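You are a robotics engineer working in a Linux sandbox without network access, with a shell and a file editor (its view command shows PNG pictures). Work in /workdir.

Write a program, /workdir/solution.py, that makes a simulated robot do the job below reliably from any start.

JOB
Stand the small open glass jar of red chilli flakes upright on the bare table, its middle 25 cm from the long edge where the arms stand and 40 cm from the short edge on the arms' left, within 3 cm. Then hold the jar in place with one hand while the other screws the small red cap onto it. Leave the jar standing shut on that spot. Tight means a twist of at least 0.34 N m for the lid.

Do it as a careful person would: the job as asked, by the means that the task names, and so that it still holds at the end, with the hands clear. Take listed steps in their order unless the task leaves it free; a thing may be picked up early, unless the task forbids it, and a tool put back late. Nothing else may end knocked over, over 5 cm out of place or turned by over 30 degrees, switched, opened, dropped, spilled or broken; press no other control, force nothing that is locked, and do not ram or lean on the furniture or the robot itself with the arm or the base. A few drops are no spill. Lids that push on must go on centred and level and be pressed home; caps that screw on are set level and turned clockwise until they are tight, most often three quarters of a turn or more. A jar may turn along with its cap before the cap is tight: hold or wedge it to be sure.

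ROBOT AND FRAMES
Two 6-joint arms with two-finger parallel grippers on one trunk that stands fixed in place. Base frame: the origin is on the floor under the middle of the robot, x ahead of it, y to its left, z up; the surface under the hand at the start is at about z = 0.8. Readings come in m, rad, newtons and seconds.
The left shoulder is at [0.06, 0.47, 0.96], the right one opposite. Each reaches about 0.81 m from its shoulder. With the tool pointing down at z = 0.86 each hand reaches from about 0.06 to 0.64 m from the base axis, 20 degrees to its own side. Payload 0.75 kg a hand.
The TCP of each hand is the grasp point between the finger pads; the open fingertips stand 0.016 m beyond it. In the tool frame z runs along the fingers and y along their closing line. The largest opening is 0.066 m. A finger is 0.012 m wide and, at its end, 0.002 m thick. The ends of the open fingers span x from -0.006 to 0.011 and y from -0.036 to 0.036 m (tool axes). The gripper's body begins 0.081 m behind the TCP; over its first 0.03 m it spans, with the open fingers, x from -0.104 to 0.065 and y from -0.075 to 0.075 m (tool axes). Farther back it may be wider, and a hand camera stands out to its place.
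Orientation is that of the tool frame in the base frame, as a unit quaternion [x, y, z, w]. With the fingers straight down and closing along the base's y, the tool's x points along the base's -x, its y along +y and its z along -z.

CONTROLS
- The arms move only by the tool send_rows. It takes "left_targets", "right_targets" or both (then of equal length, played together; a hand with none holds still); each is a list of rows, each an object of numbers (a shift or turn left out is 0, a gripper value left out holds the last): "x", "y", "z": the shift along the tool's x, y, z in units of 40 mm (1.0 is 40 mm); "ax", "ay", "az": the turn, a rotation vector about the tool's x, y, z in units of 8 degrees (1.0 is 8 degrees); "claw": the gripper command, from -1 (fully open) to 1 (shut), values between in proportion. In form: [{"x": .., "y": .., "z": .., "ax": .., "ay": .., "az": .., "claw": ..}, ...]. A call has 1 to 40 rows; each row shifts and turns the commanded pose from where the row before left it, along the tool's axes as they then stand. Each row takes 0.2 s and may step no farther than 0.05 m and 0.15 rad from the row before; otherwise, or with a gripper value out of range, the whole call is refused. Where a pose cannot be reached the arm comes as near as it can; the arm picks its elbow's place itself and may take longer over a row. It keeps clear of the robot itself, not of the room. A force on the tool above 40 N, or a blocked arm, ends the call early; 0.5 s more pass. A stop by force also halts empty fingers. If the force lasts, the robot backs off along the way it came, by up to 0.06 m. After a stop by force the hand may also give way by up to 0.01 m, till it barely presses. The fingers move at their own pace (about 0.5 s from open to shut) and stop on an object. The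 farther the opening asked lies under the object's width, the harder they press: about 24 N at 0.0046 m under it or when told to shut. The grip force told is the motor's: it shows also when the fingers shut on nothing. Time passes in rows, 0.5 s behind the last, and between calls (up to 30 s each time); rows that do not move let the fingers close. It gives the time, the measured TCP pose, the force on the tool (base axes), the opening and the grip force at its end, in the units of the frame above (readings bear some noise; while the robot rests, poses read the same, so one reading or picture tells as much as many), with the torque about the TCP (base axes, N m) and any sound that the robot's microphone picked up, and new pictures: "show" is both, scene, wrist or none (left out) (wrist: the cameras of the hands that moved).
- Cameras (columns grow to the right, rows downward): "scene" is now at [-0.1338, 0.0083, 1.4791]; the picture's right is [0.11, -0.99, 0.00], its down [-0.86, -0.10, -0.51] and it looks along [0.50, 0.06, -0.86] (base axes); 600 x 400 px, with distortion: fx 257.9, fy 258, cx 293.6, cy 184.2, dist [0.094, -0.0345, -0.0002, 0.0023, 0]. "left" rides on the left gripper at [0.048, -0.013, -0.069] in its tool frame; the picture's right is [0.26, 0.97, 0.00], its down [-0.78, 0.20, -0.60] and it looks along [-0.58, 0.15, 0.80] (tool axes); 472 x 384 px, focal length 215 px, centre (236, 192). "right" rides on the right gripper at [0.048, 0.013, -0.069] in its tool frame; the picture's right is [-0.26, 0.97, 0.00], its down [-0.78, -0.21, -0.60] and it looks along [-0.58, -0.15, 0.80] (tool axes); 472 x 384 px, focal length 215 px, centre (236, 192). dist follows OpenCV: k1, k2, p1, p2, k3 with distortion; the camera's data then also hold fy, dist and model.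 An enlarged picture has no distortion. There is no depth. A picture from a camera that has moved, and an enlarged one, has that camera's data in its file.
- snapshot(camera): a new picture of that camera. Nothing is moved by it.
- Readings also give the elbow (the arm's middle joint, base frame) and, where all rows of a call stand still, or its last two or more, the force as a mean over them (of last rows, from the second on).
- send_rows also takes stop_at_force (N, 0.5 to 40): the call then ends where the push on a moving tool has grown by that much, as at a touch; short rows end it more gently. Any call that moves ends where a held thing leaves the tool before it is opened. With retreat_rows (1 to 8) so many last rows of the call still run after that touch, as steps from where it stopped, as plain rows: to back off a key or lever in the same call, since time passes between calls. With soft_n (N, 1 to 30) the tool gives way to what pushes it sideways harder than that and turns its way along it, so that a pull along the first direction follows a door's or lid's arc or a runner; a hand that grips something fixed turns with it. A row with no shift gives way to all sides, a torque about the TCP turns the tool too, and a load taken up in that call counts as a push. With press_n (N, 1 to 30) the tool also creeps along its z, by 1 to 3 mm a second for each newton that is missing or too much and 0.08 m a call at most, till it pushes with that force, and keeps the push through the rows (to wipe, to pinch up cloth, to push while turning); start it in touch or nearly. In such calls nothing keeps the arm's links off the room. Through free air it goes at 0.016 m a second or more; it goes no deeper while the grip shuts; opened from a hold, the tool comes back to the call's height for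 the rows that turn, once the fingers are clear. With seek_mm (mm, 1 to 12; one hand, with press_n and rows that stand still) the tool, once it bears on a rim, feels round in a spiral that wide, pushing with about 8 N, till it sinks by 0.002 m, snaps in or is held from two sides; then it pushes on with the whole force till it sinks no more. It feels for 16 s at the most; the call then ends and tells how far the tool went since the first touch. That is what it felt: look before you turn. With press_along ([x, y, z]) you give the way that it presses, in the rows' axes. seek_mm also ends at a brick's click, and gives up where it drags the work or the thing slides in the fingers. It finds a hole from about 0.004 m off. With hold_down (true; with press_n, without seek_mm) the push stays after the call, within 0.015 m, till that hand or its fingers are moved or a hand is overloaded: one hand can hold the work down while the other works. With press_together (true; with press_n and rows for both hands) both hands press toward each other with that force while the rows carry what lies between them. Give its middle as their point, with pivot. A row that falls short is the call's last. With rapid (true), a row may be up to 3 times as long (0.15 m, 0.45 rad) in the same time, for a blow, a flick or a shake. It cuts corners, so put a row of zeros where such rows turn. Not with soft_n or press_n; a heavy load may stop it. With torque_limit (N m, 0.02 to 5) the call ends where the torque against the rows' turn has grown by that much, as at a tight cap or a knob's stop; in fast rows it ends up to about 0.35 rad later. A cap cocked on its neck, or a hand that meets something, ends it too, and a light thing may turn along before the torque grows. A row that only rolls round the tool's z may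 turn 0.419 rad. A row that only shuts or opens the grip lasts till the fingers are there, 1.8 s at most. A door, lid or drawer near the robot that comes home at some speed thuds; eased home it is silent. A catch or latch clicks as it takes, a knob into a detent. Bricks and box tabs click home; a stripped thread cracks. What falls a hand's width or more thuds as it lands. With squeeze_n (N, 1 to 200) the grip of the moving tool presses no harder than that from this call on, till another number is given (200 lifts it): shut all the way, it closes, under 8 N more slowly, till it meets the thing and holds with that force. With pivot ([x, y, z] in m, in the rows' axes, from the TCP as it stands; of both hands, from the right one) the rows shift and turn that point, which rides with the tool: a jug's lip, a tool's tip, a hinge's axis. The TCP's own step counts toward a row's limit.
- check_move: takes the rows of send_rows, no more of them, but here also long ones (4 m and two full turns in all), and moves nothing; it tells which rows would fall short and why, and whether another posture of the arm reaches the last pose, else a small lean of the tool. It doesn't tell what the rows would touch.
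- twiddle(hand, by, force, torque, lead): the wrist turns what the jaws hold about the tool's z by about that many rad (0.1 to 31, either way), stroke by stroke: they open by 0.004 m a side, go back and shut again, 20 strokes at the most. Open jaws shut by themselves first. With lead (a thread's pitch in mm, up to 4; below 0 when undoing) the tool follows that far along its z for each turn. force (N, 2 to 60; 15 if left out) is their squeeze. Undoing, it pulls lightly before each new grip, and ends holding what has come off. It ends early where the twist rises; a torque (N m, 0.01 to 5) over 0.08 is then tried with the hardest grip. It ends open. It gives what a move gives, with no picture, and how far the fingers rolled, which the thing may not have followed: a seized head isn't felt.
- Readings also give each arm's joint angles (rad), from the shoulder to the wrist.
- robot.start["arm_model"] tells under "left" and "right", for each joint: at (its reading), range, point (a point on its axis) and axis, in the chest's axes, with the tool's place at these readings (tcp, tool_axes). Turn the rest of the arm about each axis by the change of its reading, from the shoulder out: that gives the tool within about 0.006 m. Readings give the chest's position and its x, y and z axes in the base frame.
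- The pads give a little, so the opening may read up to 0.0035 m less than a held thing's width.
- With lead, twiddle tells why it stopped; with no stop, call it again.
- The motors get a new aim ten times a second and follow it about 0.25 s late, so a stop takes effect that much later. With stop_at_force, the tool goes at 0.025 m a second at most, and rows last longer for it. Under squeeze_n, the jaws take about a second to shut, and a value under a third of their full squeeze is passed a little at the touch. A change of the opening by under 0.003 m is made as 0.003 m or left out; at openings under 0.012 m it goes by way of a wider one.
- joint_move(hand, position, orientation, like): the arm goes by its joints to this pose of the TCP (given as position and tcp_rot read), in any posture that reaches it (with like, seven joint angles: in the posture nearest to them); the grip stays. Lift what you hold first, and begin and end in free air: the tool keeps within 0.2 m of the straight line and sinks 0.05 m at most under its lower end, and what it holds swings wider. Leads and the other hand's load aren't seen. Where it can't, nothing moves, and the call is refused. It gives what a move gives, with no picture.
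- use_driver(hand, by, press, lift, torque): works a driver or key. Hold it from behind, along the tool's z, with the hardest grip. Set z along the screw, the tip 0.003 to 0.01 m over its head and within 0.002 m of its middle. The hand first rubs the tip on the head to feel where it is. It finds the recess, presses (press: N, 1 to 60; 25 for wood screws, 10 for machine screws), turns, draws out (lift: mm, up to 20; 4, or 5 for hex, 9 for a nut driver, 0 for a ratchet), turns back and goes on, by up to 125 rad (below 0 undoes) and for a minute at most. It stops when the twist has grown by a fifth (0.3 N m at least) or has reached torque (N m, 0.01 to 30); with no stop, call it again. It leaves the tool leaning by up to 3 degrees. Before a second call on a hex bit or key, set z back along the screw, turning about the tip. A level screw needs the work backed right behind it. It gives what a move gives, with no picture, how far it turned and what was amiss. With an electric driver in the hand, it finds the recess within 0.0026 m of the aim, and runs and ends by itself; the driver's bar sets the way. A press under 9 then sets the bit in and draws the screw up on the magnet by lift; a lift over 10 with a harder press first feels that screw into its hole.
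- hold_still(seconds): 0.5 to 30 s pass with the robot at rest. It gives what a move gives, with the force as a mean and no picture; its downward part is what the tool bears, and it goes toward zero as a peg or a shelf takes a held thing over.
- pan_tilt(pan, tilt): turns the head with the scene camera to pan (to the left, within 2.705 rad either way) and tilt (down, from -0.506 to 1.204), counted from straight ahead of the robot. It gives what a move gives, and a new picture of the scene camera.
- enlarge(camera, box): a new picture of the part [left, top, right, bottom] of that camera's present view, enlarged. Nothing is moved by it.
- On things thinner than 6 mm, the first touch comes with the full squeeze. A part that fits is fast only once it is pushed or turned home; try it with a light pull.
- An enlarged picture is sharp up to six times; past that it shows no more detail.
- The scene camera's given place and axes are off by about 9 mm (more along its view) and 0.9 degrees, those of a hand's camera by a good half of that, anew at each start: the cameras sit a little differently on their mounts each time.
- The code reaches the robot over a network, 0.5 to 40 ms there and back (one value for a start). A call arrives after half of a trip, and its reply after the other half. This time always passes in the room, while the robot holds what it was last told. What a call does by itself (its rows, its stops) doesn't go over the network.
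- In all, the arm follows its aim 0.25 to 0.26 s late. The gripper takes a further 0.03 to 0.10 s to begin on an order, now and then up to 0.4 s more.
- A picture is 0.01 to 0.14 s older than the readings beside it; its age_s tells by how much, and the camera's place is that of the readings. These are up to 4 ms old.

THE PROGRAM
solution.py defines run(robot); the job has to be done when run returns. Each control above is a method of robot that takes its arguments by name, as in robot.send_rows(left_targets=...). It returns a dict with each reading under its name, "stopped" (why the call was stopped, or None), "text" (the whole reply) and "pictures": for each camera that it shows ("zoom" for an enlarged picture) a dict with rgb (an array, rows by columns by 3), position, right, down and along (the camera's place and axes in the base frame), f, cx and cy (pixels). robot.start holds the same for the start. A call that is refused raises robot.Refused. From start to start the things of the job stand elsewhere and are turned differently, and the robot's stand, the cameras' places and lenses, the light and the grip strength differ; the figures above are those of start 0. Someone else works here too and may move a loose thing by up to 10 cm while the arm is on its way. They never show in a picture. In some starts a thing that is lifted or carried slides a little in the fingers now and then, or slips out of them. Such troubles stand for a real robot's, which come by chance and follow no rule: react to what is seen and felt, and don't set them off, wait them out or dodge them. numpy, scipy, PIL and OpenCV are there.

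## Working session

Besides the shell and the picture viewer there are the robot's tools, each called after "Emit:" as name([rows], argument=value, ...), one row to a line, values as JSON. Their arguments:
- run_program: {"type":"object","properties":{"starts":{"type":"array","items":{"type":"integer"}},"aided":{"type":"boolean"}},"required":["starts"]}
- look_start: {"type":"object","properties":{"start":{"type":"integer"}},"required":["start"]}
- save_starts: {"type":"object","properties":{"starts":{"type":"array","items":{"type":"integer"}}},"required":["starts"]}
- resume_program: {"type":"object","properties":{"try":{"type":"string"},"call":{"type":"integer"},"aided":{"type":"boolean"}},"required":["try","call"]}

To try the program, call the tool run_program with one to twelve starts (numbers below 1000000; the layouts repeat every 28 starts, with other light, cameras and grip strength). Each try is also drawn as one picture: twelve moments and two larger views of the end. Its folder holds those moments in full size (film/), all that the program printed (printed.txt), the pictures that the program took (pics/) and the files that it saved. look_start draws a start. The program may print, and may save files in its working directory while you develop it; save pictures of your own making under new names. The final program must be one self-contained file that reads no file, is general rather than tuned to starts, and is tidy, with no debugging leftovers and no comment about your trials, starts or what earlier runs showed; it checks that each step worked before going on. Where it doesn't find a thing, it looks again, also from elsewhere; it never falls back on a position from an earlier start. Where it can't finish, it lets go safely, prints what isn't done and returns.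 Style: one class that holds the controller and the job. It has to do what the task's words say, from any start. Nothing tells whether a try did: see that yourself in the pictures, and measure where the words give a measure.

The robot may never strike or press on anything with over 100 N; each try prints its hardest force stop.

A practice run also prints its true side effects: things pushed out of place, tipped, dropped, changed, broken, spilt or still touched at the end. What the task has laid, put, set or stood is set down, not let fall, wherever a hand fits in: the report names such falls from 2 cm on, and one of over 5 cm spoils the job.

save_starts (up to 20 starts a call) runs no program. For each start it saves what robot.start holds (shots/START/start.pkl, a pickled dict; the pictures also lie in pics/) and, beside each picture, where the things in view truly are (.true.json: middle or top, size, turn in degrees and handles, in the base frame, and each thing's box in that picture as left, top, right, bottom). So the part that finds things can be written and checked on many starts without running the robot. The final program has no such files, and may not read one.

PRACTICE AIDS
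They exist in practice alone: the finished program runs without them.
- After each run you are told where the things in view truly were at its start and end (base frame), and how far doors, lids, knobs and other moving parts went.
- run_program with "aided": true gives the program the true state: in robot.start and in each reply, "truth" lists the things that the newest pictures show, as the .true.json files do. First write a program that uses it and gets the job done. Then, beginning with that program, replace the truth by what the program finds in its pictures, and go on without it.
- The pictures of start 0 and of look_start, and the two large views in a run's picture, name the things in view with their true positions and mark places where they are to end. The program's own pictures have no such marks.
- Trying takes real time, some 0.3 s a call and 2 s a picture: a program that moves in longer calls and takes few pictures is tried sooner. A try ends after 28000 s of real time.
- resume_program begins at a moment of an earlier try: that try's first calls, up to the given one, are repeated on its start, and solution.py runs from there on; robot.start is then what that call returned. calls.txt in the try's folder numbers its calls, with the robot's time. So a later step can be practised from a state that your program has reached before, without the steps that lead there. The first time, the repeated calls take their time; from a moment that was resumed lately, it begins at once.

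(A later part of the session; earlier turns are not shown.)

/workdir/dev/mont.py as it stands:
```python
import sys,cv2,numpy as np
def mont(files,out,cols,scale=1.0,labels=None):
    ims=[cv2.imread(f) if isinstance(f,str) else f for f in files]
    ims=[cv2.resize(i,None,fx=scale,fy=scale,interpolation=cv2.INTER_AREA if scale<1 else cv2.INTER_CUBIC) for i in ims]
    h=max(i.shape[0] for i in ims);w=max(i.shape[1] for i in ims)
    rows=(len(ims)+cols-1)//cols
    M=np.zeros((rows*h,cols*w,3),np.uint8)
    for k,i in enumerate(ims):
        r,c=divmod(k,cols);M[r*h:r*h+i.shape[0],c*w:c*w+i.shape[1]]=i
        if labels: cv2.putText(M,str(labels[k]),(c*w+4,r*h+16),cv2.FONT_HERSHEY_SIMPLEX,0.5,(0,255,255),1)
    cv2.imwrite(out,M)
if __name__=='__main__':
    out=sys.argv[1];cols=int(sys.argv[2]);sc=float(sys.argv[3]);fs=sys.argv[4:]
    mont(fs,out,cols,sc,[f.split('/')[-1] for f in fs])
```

```bash
cd /workdir; cat dev/core.py
```

```text
from types import SimpleNamespace

import cv2
import numpy as np
from scipy.ndimage import gaussian_filter1d
from scipy.spatial.transform import Rotation

HANDS = ("left", "right")
JOINTS = [0, 1, 3, 4, 5, 6]
UP = np.array([0.0, 0.0, 1.0])
TABLE_Z = 0.8


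def turn(rotvec):
    return cv2.Rodrigues(np.asarray(rotvec, float))[0]


def rotvec(R):
    return Rotation.from_matrix(R).as_rotvec()


def unit(v):
    return v / np.linalg.norm(v, axis=-1, keepdims=True)


def frame(R, t):
    T = np.eye(4)
    T[:3, :3], T[:3, 3] = R, t
    return T


def nudge(x):
    return frame(turn(x[:3]), x[3:6])


def hand_pose(position, heading, pitch=np.pi / 2):
    """Tool pose with a level closing line, fingers along heading and pitched down."""
    z = np.array([np.cos(heading) * np.cos(pitch), np.sin(heading) * np.cos(pitch), -np.sin(pitch)])
    y = np.array([-np.sin(heading), np.cos(heading), 0.0])
    return frame(np.stack([np.cross(y, z), y, z], 1), position)


def shifted(T, offset):
    return frame(T[:3, :3], T[:3, 3] + offset)


def pose_gap(goal, T):
    return np.r_[goal[:3, 3] - T[:3, 3], rotvec(goal[:3, :3] @ T[:3, :3].T)]


def jacobian(function, x, step=1e-5):
    y = function(x)
    return y, np.stack([(function(x + step * e) - y) / step for e in np.eye(len(x))], -1)


def as_view(picture, pose=None, play=(0.003, 0.001)):
    K = np.array([[picture["f"], 0, picture["cx"] - 0.5],
                  [0, picture.get("fy", picture["f"]), picture["cy"] - 0.5], [0, 0, 1]])
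    if pose is None:
        axes = np.stack([picture["right"], picture["down"], picture["along"]], 1)
        pose = frame(Rotation.from_matrix(axes).as_matrix(), picture["position"])
    return SimpleNamespace(rgb=picture["rgb"].astype(np.float32), K=K, pose=pose, play=play)


def project(K, pose, points):
    p = (points - pose[:3, 3]) @ pose[:3, :3] @ K.T
    return p[..., :2] / np.maximum(p[..., 2:], 1e-3)


def rays(K, pose, pixels):
    pixels = np.asarray(pixels, float)
    return np.concatenate([pixels, np.ones_like(pixels[..., :1])], -1) @ np.linalg.inv(K).T @ pose[:3, :3].T


def on_level(K, pose, pixels, z=TABLE_Z):
    d = rays(K, pose, pixels)
    return pose[:3, 3] + d * (z - pose[2, 3]) / np.minimum(d[..., 2:], -1e-3)


def sample(image, pixels):
    pixels = np.clip(pixels, -1e4, 1e4).astype(np.float32)
    return cv2.remap(image, pixels[..., 0], pixels[..., 1], cv2.INTER_LINEAR)


def grain(rgb):
    """Band-passed brightness and warmth: the wood's pattern without the lighting."""
    g = np.log(rgb.astype(np.float32) + 8)
    g = np.stack([g.mean(-1), g[..., 0] - g[..., 2]], -1)
    return cv2.GaussianBlur(g, (0, 0), 1.2) - cv2.GaussianBlur(g, (0, 0), 7)


def match_grain(seen, view, table, search, half=16, step=16):
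    """Pairs patches of a hand picture with the table mosaic: pixels, mosaic pixels, weights."""
    h, w = seen.shape[:2]
    grid = np.stack(np.meshgrid(np.arange(w), np.arange(h)), -1)
    source = project(table.K, table.pose, on_level(view.K, view.pose, grid))
    expected = sample(table.rgb, source)
    usable = (expected.min(-1) > 0) & (unit(rays(view.K, view.pose, grid))[..., 2] < -0.15)
    usable = cv2.erode(usable.astype(np.uint8), np.ones((2 * half + 5,) * 2, np.uint8))
    expected = cv2.copyMakeBorder(np.clip(grain(expected), -0.15, 0.15), *[search] * 4, cv2.BORDER_CONSTANT)
    found = []
    for y in range(half, h - half, step):
        for x in range(half, w - half, step):
            patch = seen[y - half:y + half + 1, x - half:x + half + 1]
            if not usable[y, x] or not 0.006 < patch[..., 0].std() < 0.09:
                continue
            window = expected[y - half:y + half + 1 + 2 * search, x - half:x + half + 1 + 2 * search]
            score = cv2.matchTemplate(window, np.clip(patch, -0.15, 0.15), cv2.TM_CCOEFF_NORMED)
            _, best, _, (i, j) = cv2.minMaxLoc(score)
            if best < 0.5 or min(i, j) == 0 or max(i, j) == 2 * search:
                continue
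            n = score[j - 1:j + 2, i - 1:i + 2]
            slope = np.array([n[1, 2] - n[1, 0], n[2, 1] - n[0, 1]]) / 2
            skew = (n[2, 2] + n[0, 0] - n[0, 2] - n[2, 0]) / 4
            bend = -np.array([[n[1, 2] + n[1, 0] - 2 * best, skew], [skew, n[2, 1] + n[0, 1] - 2 * best]])
            sharp, axes = np.linalg.eigh(bend)
            if sharp[0] > 1e-4:
                peak = np.array([x + i, y + j]) - search + np.clip(np.linalg.solve(bend, slope), -1, 1)
                found.append([x, y, *peak, *((axes * np.sqrt(sharp / sharp[1])) @ axes.T).ravel()])
    found = np.array(found).reshape(-1, 8)
    source = project(table.K, table.pose, on_level(view.K, view.pose, found[:, 2:4]))
    return found[:, :2], source, found[:, 4:].reshape(-1, 2, 2)


def register(view, table, search):
    """Moves view.pose till the picture lies on the table mosaic; gives the pairs that agree."""
    seen, start, x = grain(view.rgb), view.pose, np.zeros(6)
    prior = np.diag([0.1 ** -2] * 3 + [0.03 ** -2] * 3)
    random = np.random.default_rng(0)
    for reach, spread in ((search, 3.0), (8, 1.2), (3, 0.6)):
        pixels, source, weights = match_grain(seen, view, table, reach)
        if len(pixels) < 12:
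            view.pose = start
            return None
        points = on_level(table.K, table.pose, source)

        def miss(x):
            return np.einsum("nij,nj->ni", weights, project(view.K, start @ nudge(x), points) - pixels)

        if reach == search:
            r, J = jacobian(miss, x)
            guesses = []
            for _ in range(400):
                k = random.choice(len(r), 3, replace=False)
                A = J[k].reshape(-1, 6)
                guesses.append(-np.linalg.solve(A.T @ A + 4 * prior, A.T @ r[k].ravel()))
            x = max(guesses, key=lambda g: np.exp(-((r + J @ g) ** 2).sum(1) / 18).sum())
        for _ in range(6):
            r, J = jacobian(miss, x)
            w = (spread / (spread ** 2 + (r ** 2).sum(1))) ** 2
            x = x - np.linalg.solve(np.einsum("n,nij,nik->jk", w, J, J) + prior,
                                    np.einsum("n,nij,ni->j", w, J, r) + prior @ x)
        view.pose = start @ nudge(x)
    good = np.linalg.norm(miss(x), axis=1) < 0.8
    if good.sum() < 25 or good.mean() < 0.6:
        view.pose = start
        return None
    return pixels[good], source[good], weights[good]


class JarCapper:
    def __init__(self, robot):
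        self.robot = robot
        self.state = robot.start
        self.chest = frame(np.array(robot.start["chest axes"]).T, robot.start["chest position"])
        self.model = {h: {k: np.array(v, float) for k, v in robot.start["arm_model"][h].items()} for h in HANDS}
        self.aim = {h: self.joints(h) for h in HANDS}
        self.lag = {h: np.array([[-3, -30, -15, -3, -6, -7], [3, 2, 8, 3, 6, 7]]) * 1e-3 for h in HANDS}
        self.mount = {h: np.linalg.inv(self.forward(h, self.aim[h])) @ as_view(robot.start["pictures"][h]).pose
                      for h in HANDS}
        self.errors = np.zeros(31)
        self.sightings = []
        self.table = None
        self.head = None

    def call(self, control, **arguments):
        reply = getattr(self.robot, control)(**arguments)
        if "left_position" in reply:
            self.state = reply
        return reply

    # Kinematics

    def forward(self, hand, q, with_jacobian=False):
        """Tool pose as the motors would read it at these joint angles."""
        m, T, lines = self.model[hand], self.chest, []
        for i, angle in zip(JOINTS, q):
            axis, point = unit(m["axis"][i]), m["point"][i]
            lines.append((T[:3, :3] @ axis, T[:3, :3] @ point + T[:3, 3]))
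            R = turn(axis * (angle - m["at"][i]))
            T = T @ frame(R, point - R @ point)
        U, _, V = np.linalg.svd(m["tool_axes"].T)
        T = T @ frame(U @ V, m["tcp"])
        if not with_jacobian:
            return T
        axes, points = np.array(lines).transpose(1, 0, 2)
        return T, np.hstack([np.cross(axes, T[:3, 3] - points), axes]).T

    def joints(self, hand):
        """Joint readings, sharpened by the finer reading of the tool's position."""
        q = np.array(self.state[hand + "_joint angles"])[JOINTS]
        T, J = self.forward(hand, q, True)
        J = J[:3]
        return q + J.T @ np.linalg.solve(J @ J.T + 0.04 * np.eye(3), self.state[hand + "_position"] - T[:3, 3])

    def arm_errors(self, hand, errors=None):
        errors = self.errors if errors is None else errors
        start = 7 + 12 * HANDS.index(hand)
        return errors[start:start + 6], errors[start + 6:start + 12], errors[6]

    def tool(self, hand, q=None, errors=None):
        """True tool pose at these joint readings."""
        offsets, _, height = self.arm_errors(hand, errors)
        return shifted(self.forward(hand, (self.joints(hand) if q is None else q) + offsets), height * UP)

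    def camera(self, hand, q=None, errors=None):
        return self.tool(hand, q, errors) @ self.mount[hand] @ nudge(self.arm_errors(hand, errors)[1])

    def scene_camera(self, errors=None):
        return self.head @ nudge((self.errors if errors is None else errors)[:6])

    def solve(self, hand, goal, seed=None, flat=False):
        """Joint readings that truly put the tool at goal, and the distance that remains."""
        offsets, _, height = self.arm_errors(hand)
        low, high = self.model[hand]["range"][JOINTS].T + [[0.03], [-0.03]]
        low[2] = 0.36
        q = np.clip(self.joints(hand) if seed is None else seed, low, high)
        weight = np.array([1, 1, 1, 0.3, 0.3, 0.3])
        for _ in range(60):
            T, J = self.forward(hand, q + offsets, True)
            gap = pose_gap(shifted(goal, -height * UP), T)
            if flat:
                q[3], J[:, 3], weight[5] = 0, 0, 0
            J, gap = J * weight[:, None], gap * weight
            step = np.linalg.solve(J.T @ J + (1e-6 + 0.1 * gap @ gap) * np.eye(6), J.T @ gap)
            q = np.clip(q + step, low, high)
            if np.abs(step).max() < 1e-5:
                break
        return q, np.linalg.norm(gap)

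    # Motion

    def rows(self, hand, path):
        rows, last = [], self.forward(hand, self.aim[hand])
        for q in path:
            T = self.forward(hand, q)
            step = np.linalg.inv(last) @ T
            values = np.r_[step[:3, 3] / 0.04, rotvec(step[:3, :3]) / np.radians(8)]
            rows.append(dict(zip(("x", "y", "z", "ax", "ay", "az"), map(float, values))))
            last = T
        return rows

    def swing(self, hand, q):
        """Joint move to an absolute aim."""
        T = self.forward(hand, q)
        self.call("joint_move", hand=hand, position=T[:3, 3].tolist(),
                  orientation=Rotation.from_matrix(T[:3, :3]).as_quat().tolist(), like=np.insert(q, 2, 0).tolist())
        self.aim[hand] = q.copy()

    def drive(self, hand, target, pace=0.02, rest=0, **options):
        """Takes the joints to target, aiming past it by what friction and sag will hold back."""
        start, lag = self.joints(hand), self.lag[hand]
        wanted = target - start
        active = np.abs(wanted) > [0.001, 0.003, 0.003, 0.002, 0.002, 0.004]
        side = (wanted > 0).astype(int)
        aim = np.where(active, target + lag[side, range(6)], self.aim[hand])
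        gap = pose_gap(self.forward(hand, aim), self.forward(hand, self.aim[hand]))
        count = int(np.ceil(max(np.linalg.norm(gap[:3]) / pace, np.linalg.norm(gap[3:]) / 0.12, 1)))
        path = np.linspace(self.aim[hand], aim, min(count, 36) + 1)
        if np.abs(path[:, 4]).min() < 0.12 or path[0, 4] * path[-1, 4] < 0:
            self.swing(hand, aim)
        else:
            reply = self.call("send_rows", **{hand + "_targets": self.rows(hand, path[1:]) + [{}] * rest}, **options)
            self.aim[hand] = aim
            if reply["stopped"] or "out of reach" in reply["text"]:
                self.aim[hand] = self.joints(hand)
                return False
        now = self.joints(hand)
        for j in np.flatnonzero(active):
            if (now[j] - start[j]) * np.sign(wanted[j]) > 0.004:
                lag[side[j], j] += 0.7 * (aim[j] - now[j] - lag[side[j], j])
            else:
                lag[side[j], j] += np.clip(target[j] - now[j], -0.006, 0.006)
        np.clip(lag, [-0.01, -0.065, -0.04, -0.01, -0.015, -0.02], [0.01, 0.02, 0.03, 0.01, 0.015, 0.02], out=lag)
        return True

    def go(self, hand, goal, pace=0.02, within=None, flat=False, seed=None, tries=6, **options):
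        """Moves the true tool to goal; within = (level, height, angle) tolerances to settle to."""
        for attempt in range(tries if within else 1):
            target, _ = self.solve(hand, goal, seed, flat)
            if not self.drive(hand, target, pace, **options):
                return False
            seed = None
            gap = pose_gap(self.tool(hand, target), self.tool(hand))
            miss = np.linalg.norm(gap[:2]), abs(gap[2]), np.linalg.norm(gap[3:])
            self.trace(hand, attempt, gap)
            if within is None or all(m <= w for m, w in zip(miss, within)):
                break
        return True

    def trace(self, *a):
        pass

    def grip(self, hand, gap, **options):
        claw = float(np.clip(1 - gap / 0.033, -1, 1))
        self.call("send_rows", **{hand + "_targets": [{"claw": claw}]}, **options)
        return self.state[hand + "_finger_gap"]

    # Seeing

    def zoom(self, centre, power):
        """Enlarged scene picture around a point."""
        lens = self.lens
        u, v = cv2.projectPoints(((centre - self.scene_camera()[:3, 3]) @ self.scene_camera()[:3, :3])[None],
                                 np.zeros(3), np.zeros(3), lens.K, lens.dist)[0].ravel()
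        h, w = lens.rgb.shape[:2]
        size = np.array([w, h]) / power
        corner = np.clip(np.array([u, v]) - size / 2, 0, [w, h] - size)
        box = [int(c) for c in np.r_[corner, corner + size]]
        return as_view(self.call("enlarge", camera="scene", box=box)["pictures"]["zoom"], self.scene_camera())

    def survey(self):
        """Parks both arms and builds a sharp mosaic of the near part of the table."""
        for hand, y in zip(HANDS, (0.44, -0.44)):
            self.swing(hand, self.solve(hand, hand_pose([0.33, y, 1.14], 0))[0])
        picture = self.call("pan_tilt", pan=0.15, tilt=0.88)["pictures"]["scene"]
        picture = self.call("snapshot", camera="scene")["pictures"]["scene"]
        self.lens = as_view(picture)
        self.lens.dist = np.array(picture["dist"], float)
        self.head = self.lens.pose
        K = np.array([[1000.0, 0, 900], [0, 1000, 400], [0, 0, 1]])
        total, weight = np.zeros((900, 1800, 3), np.float32), np.zeros((900, 1800), np.float32)
        for x in (0.62, 0.28):
            for y in (0.44, 0.08, -0.28):
                tile = self.zoom(np.array([x, y, TABLE_Z]), 3.6)
                h, w = tile.rgb.shape[:2]
                ramp = np.minimum.outer(*[np.minimum(np.arange(n), np.arange(n)[::-1]).clip(0, 30) for n in (h, w)])
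                warp = (K @ np.linalg.inv(tile.K))[:2]
                ramp = cv2.warpAffine(ramp.astype(np.float32), warp, (1800, 900))
                total += cv2.warpAffine(tile.rgb, warp, (1800, 900), flags=cv2.INTER_CUBIC) * ramp[..., None]
                weight += ramp
        rgb = np.where(weight[..., None] > 0, np.maximum(total / np.maximum(weight, 1e-6)[..., None], 1), 0)
        self.table = SimpleNamespace(rgb=rgb.astype(np.float32), K=K, pose=self.head)

    def look(self, hand, refine=True):
        """A picture from the hand at rest, placed by the table's grain where enough of it shows."""
        self.call("send_rows", **{hand + "_targets": [{}]}, show="wrist")
        q = self.joints(hand)
        view = as_view(self.state["pictures"][hand], self.camera(hand, q), (0.01, 0.002))
        known = sum(s.hand == hand for s in self.sightings)
        pairs = register(view, self.table, 60 if known < 2 else 24) if refine else None
        view.placed = pairs is not None
        if view.placed:
            keep = np.linspace(0, len(pairs[0]) - 1, min(80, len(pairs[0]))).astype(int)
            self.sightings.append(SimpleNamespace(hand=hand, q=q, K=view.K, play=np.zeros(6),
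                                                  pairs=[p[keep] for p in pairs]))
            self.calibrate()
            view.pose = self.camera(hand, q + self.sightings[-1].play)
        return view

    def calibrate(self):
        """Fits joint offsets, camera mounts and the scene camera's pose to all sightings."""
        arm = [0.06] * 6 + [0.007] * 3 + [0.004] * 3
        prior = np.diag(np.array([0.012] * 3 + [0.008] * 3 + [0.004] + arm * 2) ** -2)
        play = np.diag(np.array([0.002, 0.002, 0.003, 0.004, 0.004, 0.008]) ** -2)
        for _ in range(6):
            A, b, parts = prior.copy(), prior @ self.errors, []
            for s in self.sightings:
                pixels, source, weights = s.pairs
                used = np.r_[0:7, 7 + 12 * HANDS.index(s.hand) + np.arange(12)]

                def miss(x):
                    errors = self.errors.copy()
                    errors[used] = x
                    points = on_level(self.table.K, self.scene_camera(errors), source)
                    seen = project(s.K, self.camera(s.hand, s.q + s.play, errors), points)
                    return np.einsum("nij,nj->ni", weights, seen - pixels).ravel() / 0.4

                r, J = jacobian(miss, self.errors[used])
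                P = J[:, 7:13]
                solved = np.linalg.solve(P.T @ P + play, np.c_[P.T @ J, P.T @ r + play @ s.play])
                A[np.ix_(used, used)] += J.T @ J - J.T @ P @ solved[:, :-1]
                b[used] += J.T @ r - J.T @ P @ solved[:, -1]
                parts.append((s, used, solved))
            step = -np.linalg.solve(A, b)
            self.errors = self.errors + step
            for s, used, solved in parts:
                s.play = s.play - solved[:, -1] - solved[:, :-1] @ step[used]
            if np.abs(step).max() < 5e-4:
                break
        self.table.pose = self.scene_camera()
```

```bash
cd /workdir; cat dev/vis.py dev/foot.py dev/ld.py
```

```text
# Shapes as rings of (radius, height) over the middle of the foot; the rings span what looks red.
CAP = SimpleNamespace(rings=[(0.0195, 0.0), (0.0187, 0.0163), (0.0176, 0.018)], label=None, height=0.018)
JAR = SimpleNamespace(rings=[(0.018, 0.0025), (0.0208, 0.0043), (0.0208, 0.0715), (0.0188, 0.0726)],
                      label=(0.0217, 0.0095, 0.057), height=0.1)
REDNESS = np.float32([1, -1.5, 0.5])
QUARTER = np.array([[0, -1], [1, 0]])


def ring(radius, height, count=72):
    angle = np.arange(count) * 2 * np.pi / count
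    return np.stack([radius * np.cos(angle), radius * np.sin(angle), np.full(count, height)], 1)


def place(T, points):
    return points @ T[:3, :3].T + T[:3, 3]


def silhouette(rings, pose, view, count=90):
    """Evenly spaced points on the outline of a stack of rings, and its outward directions in the picture."""
    points = np.vstack([ring(*r) for r in rings])
    pixels = project(view.K, view.pose, place(pose, points))
    hull = cv2.convexHull(pixels.astype(np.float32), returnPoints=False).ravel()
    hull = np.r_[hull, hull[0]]
    steps = np.diff(pixels[hull], axis=0)
    along = np.r_[0, np.cumsum(np.linalg.norm(steps, axis=1))]
    at = (np.arange(count) + 0.5) * along[-1] / count
    normals = unit(steps[np.searchsorted(along, at) - 1] @ QUARTER)
    return np.stack([np.interp(at, along, c) for c in points[hull].T], 1), normals


def outline(shape, pose, view):
    """Points at which the shape's red or its label's white ends, the directions outward, and which are white."""
    points, normals = silhouette(shape.rings, pose, view)
    if not shape.label:
        return points, normals, np.zeros(len(points), bool)
    radius, low, high = shape.label
    eye = place(np.linalg.inv(pose), view.pose[:3, 3])
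    sight = points - eye
    a, b = (sight[:, :2] ** 2).sum(1), sight[:, :2] @ eye[:2]
    entry = eye[2] + sight[:, 2] * (-b - np.sqrt(np.maximum(b * b - a * (eye[:2] @ eye[:2] - radius ** 2), 0))) / a
    bare = (entry < low - 0.002) | (entry > high + 0.002)
    parts = [(points[bare], normals[bare])]
    for height, inward in ((low, UP), (high, -UP)):
        edge = ring(radius, height)
        edge = edge[(unit(eye - edge)[:, :2] * edge[:, :2]).sum(1) > 0.25 * radius]
        here, onward, inside = (project(view.K, view.pose, place(pose, edge + 1e-3 * d))
                                for d in (0, np.cross(UP, edge), inward))
        across = unit(onward - here) @ QUARTER
        parts.append((edge, across * np.sign((across * (inside - here)).sum(1))[:, None]))
    points, normals = silhouette([(radius, low), (radius, high)], pose, view)
    sides = (points[:, 2] > low + 0.002) & (points[:, 2] < high - 0.002)
    points, normals = map(np.vstack, zip(*parts, (points[sides], normals[sides])))
    return points, normals, np.arange(len(points)) >= len(points) - sides.sum()


def find_edges(view, world, normals, white, reach):
    """Where the colour ends near these points: pixels, which of them are sound, and metres per pixel."""
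    scale = np.linalg.norm(world.mean(0) - view.pose[:3, 3]) / view.K[0, 0]
    pace = max(0.5, 0.00015 / scale)
    span = int(reach / scale / pace) + 7
    steps = np.arange(-span, span + 1) * pace
    pixels = project(view.K, view.pose, world)
    sideways = (normals @ QUARTER)[:, None] * np.array([-2, 0, 2])[:, None] * pace
    grid = pixels[:, None, None] + normals[:, None, None] * steps[:, None, None] + sideways[:, None]
    colours = sample(view.rgb, grid.reshape(len(world), -1, 2)).reshape(len(world), -1, 3, 3).mean(2)
    level = np.where(white[:, None], colours[..., 2], colours @ REDNESS)
    drop = -gaussian_filter1d(level, 1.6, axis=1, order=1)
    k = 5 + np.argmax((drop / (1 + (steps * scale / reach) ** 2))[:, 5:-5], axis=1)
    rows = np.arange(len(k))
    before, peak, after = (drop[rows, k + d] for d in (-1, 0, 1))
    shift = np.clip(0.5 * (before - after) / np.minimum(before - 2 * peak + after, -1e-6), -1, 1)
    found = pixels + normals * (steps[k] + shift * pace)[:, None]
    inner, outer = level[rows, k - 4], level[rows, k + 4]
    sound = (inner > np.where(white, 0.7, 0.27) * (colours[rows, k - 4, 0] + 20)) & (outer < 0.65 * inner)
    return found, sound & (found > 3).all(1) & (found < np.array(view.rgb.shape[1::-1]) - 4).all(1), scale


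def fit(views, things, reach=0.006):
    """Refines the things' poses on their outlines in all views at once, allowing for play in the cameras.

    Each thing has a shape, a pose and a spread (level, height, tilt), and gets its support in each view:
    the share of its outline that is seen where it should be.
    """
    starts, n = [t.pose for t in things], 5 * len(things)
    middle = frame(np.eye(3), place(starts[0], things[0].shape.height * UP))
    spreads = [np.array(t.spread)[[0, 0, 1, 2, 2]] for t in things] + [np.repeat(v.play, 3) for v in views]
    prior, x = np.diag(np.concatenate(spreads) ** -2), np.zeros(n + 6 * len(views))

    def poses(x):
        cameras = [middle @ nudge(d) @ np.linalg.inv(middle) @ v.pose for v, d in zip(views, x[n:].reshape(-1, 6))]
        return cameras, [frame(T[:3, :3] @ turn([d[3], d[4], 0]), T[:3, 3] + d[:3])
                         for T, d in zip(starts, x[:n].reshape(-1, 5))]

    def misses(x):
        cameras, bodies = poses(x)
        return [((project(views[j].K, cameras[j], place(bodies[i], points)) - found) * normals).sum(1)
                for i, j, points, normals, found, _ in edges]

    for span in (reach, reach, reach / 2, 0.002, 0.001, 0.001):
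        edges, (cameras, bodies) = [], poses(x)
        for j, view in enumerate(views):
            view = SimpleNamespace(rgb=view.rgb, K=view.K, pose=cameras[j])
            for i, thing in enumerate(things):
                points, normals, white = outline(thing.shape, bodies[i], view)
                found, sound, scale = find_edges(view, place(bodies[i], points), normals, white, span)
                edges.append((i, j, points[sound], normals[sound] * scale, found[sound], len(points)))
        r0, J = jacobian(lambda x: np.concatenate(misses(x)), x)
        x0, width = x, 0.4 * span
        for _ in range(8):
            r = r0 + J @ (x - x0)
            w = (width / (width ** 2 + r ** 2)) ** 2 / 2
            x = x - np.linalg.solve(J.T @ (J * w[:, None]) + prior, J.T @ (w * r) + prior @ x)
    for i, thing in enumerate(things):
        thing.pose = poses(x)[1][i]
        thing.support = [np.sum(np.abs(r) < 0.0006) / e[5] for e, r in zip(edges, misses(x)) if e[0] == i]
    fit.edges, fit.misses, fit.x = edges, misses(x), x


import pickle,sys,time,traceback
np.set_printoptions(precision=4,suppress=True,linewidth=200)
class Spy:
    def __init__(s,r): s.r=r;s.start=r.start;s.Refused=r.Refused;s.log=[('start',{},r.start)]
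    def __getattr__(s,n):
        def f(**k):
            try: o=getattr(s.r,n)(**k)
            except s.r.Refused as e:
                print('REFUSED',n,e);raise
            s.log.append((n,k,o))
            ex=[x for x in o['text'].split('\n') if not x.startswith(('left_','right_','left joints allow','right joints allow','chest','head','time','truth','stops so far'))] if n not in('enlarge','snapshot') else []
            if ex: print('   #%d'%(len(s.log)-1),n,' | '.join(ex)[:600])
            return o
        return f
    def truth(s,name):
        for n,k,o in s.log[::-1]:
            for th in o.get('truth') or []:
                if th['name']==name: return th
def mm(x): return (np.asarray(x)*1000).round(1)
def dg(x): return np.degrees(x).round(2)
class Dev(JarCapper):
    marks=None;drives=None
    def trace(s,hand,attempt,gap): print('    go',hand,attempt,mm(gap[:3]),dg(gap[3:]),'t',s.state['time'],'F',s.state[hand+'_wrist_force'])
    def look(s,hand,refine=True):
        p0=s.camera(hand);t=time.time();v=super().look(hand,refine)
        g=pose_gap(v.pose,p0)
        print('  look #%d'%(len(s.robot.log)-1),hand,v.placed,len(s.sightings[-1].pairs[0]) if v.placed else 0,'pred err',mm(g[:3]),dg(g[3:]),'play',dg(s.sightings[-1].play) if v.placed else '', '%.1fs'%(time.time()-t))
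        s.mark('look_'+hand,view=v);return v
    def drive(s,hand,target,*a,**k):
        q0=s.joints(hand);a0=s.aim[hand].copy();ok=super().drive(hand,target,*a,**k)
        if s.drives is None: s.drives=[]
        s.drives.append(dict(hand=hand,q0=q0,aim0=a0,target=target.copy(),aim=s.aim[hand].copy(),q=s.joints(hand),ok=ok,call=len(s.robot.log)-1,F=s.state[hand+'_wrist_force'],M=s.state[hand+'_torque'],gap=s.state[hand+'_finger_gap']));return ok
    def zoom(s,c,p):
        v=super().zoom(c,p)
        if s.table is not None: s.mark('zoom',view=v)
        return v
    def mark(s,tag,**k):
        if 'view' in k: k['view']=SimpleNamespace(**{**k['view'].__dict__,'rgb':k['view'].rgb.astype(np.uint8)})
        if s.marks is None: s.marks=[]
        s.marks.append(dict(tag=tag,call=len(s.robot.log)-1,q={h:s.joints(h) for h in HANDS},tool={h:s.tool(h) for h in HANDS},gap={h:s.state[h+'_finger_gap'] for h in HANDS},
            truth={n:s.robot.truth(n) for n in('spice jar','lid','cereal bowl')},errors=s.errors.copy(),**k))
    def tr(s,tag=''):
        o=[]
        for n in('spice jar','lid'):
            t=s.robot.truth(n)
            if t: o.append(f"{n} {t['centre']} yaw {t['yaw']} tilt {t['tilt']}")
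        print(tag,' | '.join(o))
def run(robot):
    spy=Spy(robot);f=open('out.txt','w');so=sys.stdout;sys.stdout=f
    if 'arm_model' not in robot.start or 'left' not in robot.start.get('pictures',{}) or 'right' not in robot.start['pictures']:
        j=Dev.__new__(Dev);j.robot=spy;j.state=robot.start
    else: j=Dev(spy)
    try: script(j,spy)
    except Exception: traceback.print_exc(file=f);print('EXC',repr(sys.exc_info()[1]),file=so)
    finally:
        sys.stdout=so;f.close()
        d={k:v for k,v in j.__dict__.items() if k!='robot'}
        if d.get('table') is not None: d['table']=SimpleNamespace(**{**d['table'].__dict__,'rgb':d['table'].rgb.astype(np.float16)})
        pickle.dump(d,open('state.pkl','wb'))
        pickle.dump([(n,k,{a:b for a,b in o.items() if a!='pictures'}) for n,k,o in spy.log],open('log.pkl','wb'))
def restore(j,d):
    s=pickle.load(open(f'/workdir/runs/{d}/state.pkl','rb'));st=j.state;j.__dict__.update(s);j.state=st;j.marks=[]
    j.table.rgb=j.table.rgb.astype(np.float32)

def thing(shape,p,spread,R=np.eye(3)): return SimpleNamespace(shape=shape,pose=frame(R,p),spread=spread)
def st(j,tag):
    s=j.state;print(tag,'t',s['time'],'L',mm(j.tool('left')[:3,3]),'roll',s['left_joint angles'][6],'gap',s['left_finger_gap'],'F',s['left_wrist_force'],'M',s['left_torque'],'R',mm(j.tool('right')[:3,3]),s['right_wrist_force'],s['right_torque']);j.tr('      ')
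def gauge(j,jar,cap,tag=''):
    j.call('send_rows',left_targets=[{}],right_targets=[{}],show='wrist')
    views=[as_view(j.state['pictures'][h],j.camera(h),(0.01,0.002)) for h in HANDS]
    for h,v in zip(HANDS,views): j.mark('look_'+h,view=v)
    views.append(j.zoom(jar.pose[:3,3]+[0,0,0.07],6))
    fit(views,[jar,cap],0.005)
    d=cap.pose[:3,3]-place(jar.pose,0.1*UP)
    tj,tl=j.robot.truth('spice jar'),j.robot.truth('lid')
    print(' gauge',tag,'#%d'%(len(j.robot.log)-1),'off',mm(d),'tilts',dg(jar.pose[:2,2]),dg(cap.pose[:2,2]),np.round(jar.support,2),np.round(cap.support,2),'| truth',mm(np.array(tl['centre'])-tj['centre']-[0,0,0.059]),tj['tilt'],tl['tilt'],'yaw',tj['yaw'],tl['yaw'],'L',mm(j.tool('left')[:3,3]),'F',j.state['left_wrist_force'])
    return d
def fine(j,local,d):
    q=j.joints('left');T=j.tool('left');_,J=jacobian(lambda x:place(j.tool('left',x),local[:3,3]),q)
    dq=np.zeros(6);dq[[0,1,4]]=np.linalg.solve(J[:,[0,1,4]],d);j.drive('left',q+dq,0.005)
import pickle,sys,numpy as np,cv2
sys.path.insert(0,'/workdir/dev')
from core import *
exec(open('/workdir/dev/vis.py').read())
np.set_printoptions(precision=4,suppress=True,linewidth=200)
def load(d):
    s=pickle.load(open(f'/workdir/runs/{d}/state.pkl','rb'))
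    j=JarCapper.__new__(JarCapper);j.__dict__.update(s)
    if j.table is not None: j.table.rgb=j.table.rgb.astype(np.float32)
    for m in j.marks or []:
        if 'view' in m:
            m['view'].rgb=m['view'].rgb.astype(np.float32)
            if not hasattr(m['view'],'play'): m['view'].play=(0.003,0.001) if m['tag']=='zoom' else (0.01,0.002)
    return j
def mm(x): return (np.asarray(x)*1000).round(1)
def dg(x): return np.degrees(x).round(2)

def thing(shape,p,spread,R=np.eye(3)): return SimpleNamespace(shape=shape,pose=frame(R,p),spread=spread)
def draw(views,things,size=330):
    out=[]
    for j,v in enumerate(views):
        P=np.vstack([project(v.K,v.pose,place(t.pose,np.vstack([ring(0.025,-0.003),ring(0.025,t.shape.height+0.003)]))) for t in things])
        lo=np.maximum(P.min(0),0);hi=np.minimum(P.max(0),v.rgb.shape[1::-1]);c=(lo+hi)/2;s=size/max((hi-lo).max(),10)
        A=np.array([[s,0,size/2-s*c[0]],[0,s,size/2-s*c[1]]])
        im=cv2.warpAffine(np.clip(v.rgb[...,::-1]*1.3,0,255).astype(np.uint8),A,(size,size),flags=cv2.INTER_CUBIC)
        for e,r in zip(fit.edges,fit.misses):
            if e[1]!=j: continue
            for p,m in zip(e[4],r):
                cv2.circle(im,tuple(np.round(A@np.r_[p,1]).astype(int)),1,(0,255,0) if abs(m)<0.0003 else ((0,255,255) if m<0 else (255,200,0)),-1)
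        out.append(im)
    return out
from mont import mont
```

```bash
cd /workdir; for f in s5 s6 s7 s8 mont ortho; do echo "=== $f"; cat dev/$f.py; done; ls shots | head -50; ls shots/0 shots/0/pics; cat shots/0/pics/*scene.true.json
```

```text
=== s5
def script(j,spy):
    C=lambda n:np.array(spy.truth(n)['centre'])
    def see(name,views,zs=0.002):
        sh=JAR if name=='spice jar' else CAP
        t=thing(sh,C(name)-[0,0,sh.height/2],(0.01,zs,0.02));fit(views,[t],0.008)
        c=place(t.pose,sh.height/2*UP);print('  see',name,mm(c),'vs truth',mm(c-C(name)),dg(t.pose[:2,2]),np.round(t.support,2));return c
    jar=C('spice jar');lid=C('lid');goal=lid+[0.11,0.06,-0.009]
    j.survey()
    for p,hd in (([0.33,0.30,0.98],0.6),([0.45,0.15,0.95],-1.9),([0.35,0.1,0.95],0.9),(lid+[0,0,0.06],-0.8)):
        j.go('left',hand_pose(p,hd),0.035);j.look('left')
    j.go('left',hand_pose([0.35,0.25,1.0],-0.4),0.035)
    j.go('left',hand_pose([0.33,0.44,1.1],0),0.035)
    for p,hd,pit in (([0.33,-0.25,1.02],1.9,90),([0.36,-0.05,1.0],0.2,90),([0.45,0.05,1.0],0.9,55)):
        j.go('right',hand_pose(p,hd,np.radians(pit)),0.035);j.look('right')
    jar=see('spice jar',[j.zoom(jar,6)])
    hd=np.arctan2(jar[1]+0.47,jar[0]-0.06)
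    T=hand_pose(jar+[0,0,0.005],hd,np.radians(60))
    j.go('right',shifted(T,-0.13*T[:3,2]),0.03,flat=True);see('spice jar',[j.look('right')])
    j.go('right',shifted(T,-0.05*T[:3,2]),flat=True,within=(0.002,0.003,0.015));jar=see('spice jar',[j.look('right',False)])
    T=hand_pose(jar+[0,0,0.005],hd,np.radians(60))
    j.go('right',T,0.01,flat=True,within=(0.0015,0.003,0.015));see('spice jar',[j.look('right',False)])
    print('gap',j.grip('right',0));see('spice jar',[j.look('right',False)]);print('tool',mm(j.tool('right')[:3,3]))
    j.go('right',shifted(T,[0,0,0.085]),0.015,flat=True);see('spice jar',[j.look('right',False)],0.01);print('tool',mm(j.tool('right')[:3,3]))
    hd=np.arctan2(goal[1]+0.47,goal[0]-0.06)
    reach=np.hypot(goal[1]+0.47,goal[0]-0.06);print('reach',reach)
    spot=np.array([0.06,-0.47,0.8])+min(reach,0.69)*np.array([np.cos(hd),np.sin(hd),0])
    P=hand_pose(spot+[0,0,0.055],hd,np.radians(60))
    j.go('right',shifted(P,[0,0,0.085]-0.03*np.array([np.cos(hd),np.sin(hd),0])),0.02,flat=True)
    j.go('right',shifted(P,[0,0,0.012]),0.015,flat=True,within=(0.003,0.003,0.015));see('spice jar',[j.look('right',False)],0.01)
    j.go('right',shifted(P,[0,0,-0.003]),0.004,flat=True)
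    j.grip('right',0.066)
    j.go('right',shifted(P,-0.12*P[:3,2]),flat=True)
    j.go('right',hand_pose([0.36,-0.15,1.04],0.8,np.radians(60)),0.03,flat=True)
    v=j.zoom(spot+[-0.04,0,0.03],6);jar=see('spice jar',[v]);lid=see('lid',[v])
    L=hand_pose(lid+[0,0,0.0095],0.2)
    j.go('left',shifted(L,[0,0,0.16]),0.03)
    j.go('left',shifted(L,[0,0,0.04]),0.02,within=(0.002,0.003,0.015));lid=see('lid',[j.look('left')])
    L=hand_pose([*lid[:2],0.8185],0.2)
    j.go('left',L,0.006,within=(0.001,0.001,0.01));see('lid',[j.look('left',False)])
    print('gap',j.grip('left',0));see('lid',[j.look('left',False)]);print('tool',mm(j.tool('left')[:3,3]))
    j.go('left',shifted(L,[0,0,0.02]),0.01)
    j.go('left',shifted(L,[0.02,0.2,0.02]),0.02);see('lid',[j.look('left',False)],0.01);print('tool',mm(j.tool('left')[:3,3]))
    H=hand_pose([*jar[:2],0.853],hd,np.radians(15))
    j.go('right',shifted(H,[0,0,0.13]-0.03*H[:3,2]),flat=True)
    j.go('right',shifted(H,[0,0,0.04]),flat=True);jar=see('spice jar',[j.look('right',False)])
    j.go('right',H,0.01,flat=True,within=(0.002,0.003,0.015));see('spice jar',[j.look('right',False)])
    print('gap',j.grip('right',0));see('spice jar',[j.look('right',False)]);print('tool',mm(j.tool('right')[:3,3]))
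    j.go('right',shifted(H,[0,0,0.015]),0.005,flat=True);see('spice jar',[j.look('right',False)],0.01);print('tool',mm(j.tool('right')[:3,3]))
    G=hand_pose(goal+[0,0,0.053],hd,np.radians(15))
    j.go('right',shifted(G,[0,0,0.015]),0.005,flat=True);see('spice jar',[j.look('right',False)],0.01);print('tool',mm(j.tool('right')[:3,3]))
    j.go('right',shifted(G,[0,0,-0.002]),0.004,flat=True)
    j.grip('right',0.066);see('spice jar',[j.look('right',False)]);print('tool',mm(j.tool('right')[:3,3]))
    print('gap',j.grip('right',0));jar=see('spice jar',[j.look('right',False),j.zoom(goal+[0,0,0.05],6)]);j.tr('held')
    j.go('left',shifted(L,[0.02,0.2,0.13]),0.02)
    S=hand_pose(jar+[0,0,0.05+0.0185],0.2)
    j.go('left',shifted(S,[0,0,0.03]),0.02,within=(0.002,0.003,0.015));v=j.look('left');see('lid',[v],0.01);see('spice jar',[v]);st(j,'hover')
    j.go('left',shifted(S,[0,0,0.006]),0.006,within=(0.001,0.002,0.01));st(j,'near')
=== s6
def script(j,spy):
    restore(j,'012_start0')
    C=lambda n:np.array(spy.truth(n)['centre'])+[0.003,-0.002,0]
    j.go('left',shifted(j.tool('left'),[0,0,0.012]),0.005)
    jar=thing(JAR,C('spice jar')-[0,0,0.05],(0.005,0.001,0.02));cap=thing(CAP,C('lid')-[0,0,0.009],(0.005,0.005,0.1))
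    def G(tag):
        global local
        if tag!='first': cap.pose=j.tool('left')@local
        d=gauge(j,jar,cap,tag);local=np.linalg.inv(j.tool('left'))@cap.pose;return d
    G('first')
    rad=unit(np.array([0.4,-0.34,0]));tan=np.cross(UP,rad)
    for name,off in (('0',0*rad),('1r',0.001*rad),('2r',0.002*rad),('-2t',-0.002*tan),('-3r',-0.003*rad)):
        R=turn(np.cross(cap.pose[:3,2],jar.pose[:3,2]))
        want=frame(R@cap.pose[:3,:3],place(jar.pose,0.105*UP)+off)
        j.go('left',want@np.linalg.inv(local),0.005,within=(0.0015,0.002,0.015));d=G('coarse')
        for k in range(3):
            e=off-d;e[2]=0
            if np.linalg.norm(e)<0.0004: break
            fine(j,local,e);d=G('fine')
        q=j.joints('left');q[1]+=(d[2]+0.002)/0.525;j.drive('left',q,0.004);d=G(name+' touch')
        for k in range(3):
            a=j.aim['left'].copy();a[1]+=0.003/0.525
            j.call('send_rows',left_targets=j.rows('left',[a]));j.aim['left']=a;d=G(name+' down')
        q=j.joints('left');q[1]-=(0.008-d[2])/0.525;j.drive('left',q,0.004);d=G('up')
        if d[2]<0.003: q=j.joints('left');q[1]-=(0.008-d[2])/0.525;j.drive('left',q,0.004);d=G('up')
=== s7
def script(j,spy):
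    restore(j,'013_start0')
    d=[d for d in j.drives if d['call']==45 and d['hand']=='left'][-1];j.aim['left']=d['aim'].copy();j.aim['left'][1]+=0.009/0.525
    p=np.array([0.459,0.132,0.9]);st(j,'start')
    j.grip('left',0.047);st(j,'open')
    def roll(a,n,**k):
        j.call('send_rows',left_targets=[{'az':float(np.degrees(a)/8/n)}]*n,**k)
    for k in range(7):
        roll(-(1.5-(j.state['left_joint angles'][6]-0.86)),5);st(j,'back')
        if k==0: j.zoom(p,4)
        j.grip('left',0);st(j,'shut')
        for i in range(2):
            roll(0.75,5,torque_limit=0.5);st(j,'turn')
            if j.state['stopped']: break
        j.call('hold_still',seconds=0.5);st(j,'still')
        stop=j.state['stopped']
        j.zoom(p,6)
        j.grip('left',0.047);st(j,'open')
=== s8
def script(j,spy):
    restore(j,'012_start0')
    C=lambda n:np.array(spy.truth(n)['centre'])+[0.003,-0.002,0]
    j.go('left',shifted(j.tool('left'),[0,0,0.012]),0.005)
    jar=thing(JAR,C('spice jar')-[0,0,0.05],(0.005,0.001,0.02));cap=thing(CAP,C('lid')-[0,0,0.009],(0.005,0.005,0.1))
    def G(tag,free=False):
        global local
        if free: cap.pose=frame(np.eye(3),C('lid')-[0,0,0.009])
        else: cap.pose=j.tool('left')@local
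        d=gauge(j,jar,cap,tag);local=np.linalg.inv(j.tool('left'))@cap.pose;return d
    G('first',True)
    for a,r in ((0,2),(90,2.5),(180,2.5),(270,2.5),(45,3.5),(135,3.5),(225,3.5),(315,3.5),(0,5),(90,5)):
        off=r*1e-3*np.array([np.cos(np.radians(a)),np.sin(np.radians(a)),0])-[0.0006,0.0008,0]
        R=turn(np.cross(cap.pose[:3,2],UP))
        want=frame(R@cap.pose[:3,:3],place(jar.pose,0.104*UP)+off)
        j.go('left',want@np.linalg.inv(local),0.005,within=(0.001,0.002,0.015),tries=3)
        z=(j.tool('left')@local)[2,3]-0.9
        q=j.joints('left');q[1]+=(z+0.002)/0.525;j.drive('left',q,0.004);d=G('%d %.1f touch'%(a,r))
        j.grip('left',0.047);j.call('hold_still',seconds=0.5);d=G('   open',True)
        j.go('left',hand_pose(place(cap.pose,0.0195*UP),0.2),0.005,within=(0.0015,0.002,0.02),tries=3)
        j.grip('left',0);d=G('   grip',True)
        j.go('left',shifted(j.tool('left'),[0,0,0.008-d[2]]),0.005);d=G('   up',True)
=== mont
import sys,cv2,numpy as np
def mont(files,out,cols,scale=1.0,labels=None):
    ims=[cv2.imread(f) if isinstance(f,str) else f for f in files]
    ims=[cv2.resize(i,None,fx=scale,fy=scale,interpolation=cv2.INTER_AREA if scale<1 else cv2.INTER_CUBIC) for i in ims]
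    h=max(i.shape[0] for i in ims);w=max(i.shape[1] for i in ims)
    rows=(len(ims)+cols-1)//cols
    M=np.zeros((rows*h,cols*w,3),np.uint8)
    for k,i in enumerate(ims):
        r,c=divmod(k,cols);M[r*h:r*h+i.shape[0],c*w:c*w+i.shape[1]]=i
        if labels: cv2.putText(M,str(labels[k]),(c*w+4,r*h+16),cv2.FONT_HERSHEY_SIMPLEX,0.5,(0,255,255),1)
    cv2.imwrite(out,M)
if __name__=='__main__':
    out=sys.argv[1];cols=int(sys.argv[2]);sc=float(sys.argv[3]);fs=sys.argv[4:]
    mont(fs,out,cols,sc,[f.split('/')[-1] for f in fs])
=== ortho
import pickle,cv2,numpy as np,sys
def project(p,P):
    P=np.asarray(P,float)-p['position']
    x=P@p['right'];y=P@p['down'];z=P@p['along']
    x=x/z;y=y/z
    if 'dist' in p and p['dist'] is not None:
        k1,k2,p1,p2,k3=p['dist'];r2=x*x+y*y
        k=1+k1*r2+k2*r2*r2+k3*r2**3
        x,y=x*k+2*p1*x*y+p2*(r2+2*x*x),y*k+p1*(r2+2*y*y)+2*p2*x*y
    return np.stack([p['f']*x+p['cx'],p.get('fy',p['f'])*y+p['cy']],-1)
def ortho(p,z=0.8,x0=0.1,x1=0.8,y0=-0.5,y1=0.7,res=0.002):
    xs=np.arange(x1,x0,-res);ys=np.arange(y1,y0,-res)
    X,Y=np.meshgrid(xs,ys,indexing='ij')
    uv=project(p,np.stack([X,Y,np.full_like(X,z)],-1)).astype(np.float32)
    im=cv2.remap(p['rgb'],uv[...,0],uv[...,1],cv2.INTER_CUBIC)
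    return im,xs,ys
if __name__=='__main__':
    from mont import mont
    ims=[]
    for s in map(int,sys.argv[1:]):
        d=pickle.load(open(f'shots/{s}/start.pkl','rb'))
        im,xs,ys=ortho(d['pictures']['scene'])
        im=im[...,::-1].copy()
        for x in (0.21,0.24,0.26,0.29):
            r=int((0.8-x)/0.002); im[r,::6]=(0,255,255)
        for y in (0.45,0.48,0.5,0.53):
            c=int((0.7-y)/0.002); im[::6,c]=(0,255,255)
        ims.append(im)
    mont(ims,'dev/o.png',3,1.0,sys.argv[1:])
0
1
10
11
12
13
14
15
16
17
18
19
2
20
21
22
23
24
25
26
27
28
29
3
30
31
32
33
34
35
36
37
38
39
4
5
6
7
8
9
shots/0:
pics
start.pkl

shots/0/pics:
000_left.json
000_left.png
000_left.true.json
000_right.json
000_right.png
000_right.true.json
000_scene.json
000_scene.png
000_scene.true.json
{"time_s": 0.0, "things": [{"name": "spice jar", "centre": [0.39, -0.19, 0.858], "size": [0.043, 0.043, 0.1], "yaw": -90.0, "tilt": 0, "foot_top_z": [0.808, 0.908], "box": [366, 134, 388, 164]}, {"name": "plank table", "top": [0.77, -0.39, 0.8], "size": [1.78, 1.06], "yaw": -90.0}, {"name": "lid", "centre": [0.35, 0.07, 0.809], "size": [0.039, 0.039, 0.018], "yaw": -90.0, "tilt": 0, "foot_top_z": [0.8, 0.818], "box": [284, 156, 296, 168]}, {"name": "cereal bowl", "centre": [0.39, -0.19, 0.834], "size": [0.15, 0.148, 0.068], "yaw": -90.0, "tilt": 0, "foot_top_z": [0.8, 0.868], "box": [352, 128, 403, 171]}, {"name": "onion piece", "centre": [0.64, -0.282, 0.82], "size": [0.017, 0.023, 0.003], "yaw": 49.0, "tilt": 0, "foot_top_z": [0.818, 0.821]}, {"name": "onion piece", "centre": [0.646, -0.308, 0.822], "size": [0.024, 0.016, 0.009], "yaw": -90.0, "tilt": 0, "foot_top_z": [0.818, 0.827]}, {"name": "onion piece", "centre": [0.658, -0.259, 0.82], "size": [0.025, 0.027, 0.004], "yaw": 47.0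, "tilt": 0, "foot_top_z": [0.818, 0.822]}, {"name": "onion piece", "centre": [0.659, -0.277, 0.82], "size": [0.016, 0.027, 0.005], "yaw": -90.0, "tilt": 0, "foot_top_z": [0.818, 0.823]}, {"name": "onion piece", "centre": [0.681, -0.256, 0.82], "size": [0.023, 0.028, 0.004], "yaw": -149.0, "tilt": 0, "foot_top_z": [0.818, 0.822]}, {"name": "onion piece", "centre": [0.663, -0.381, 0.822], "size": [0.023, 0.01, 0.009], "yaw": -90.0, "tilt": 0, "foot_top_z": [0.818, 0.827]}]}
```

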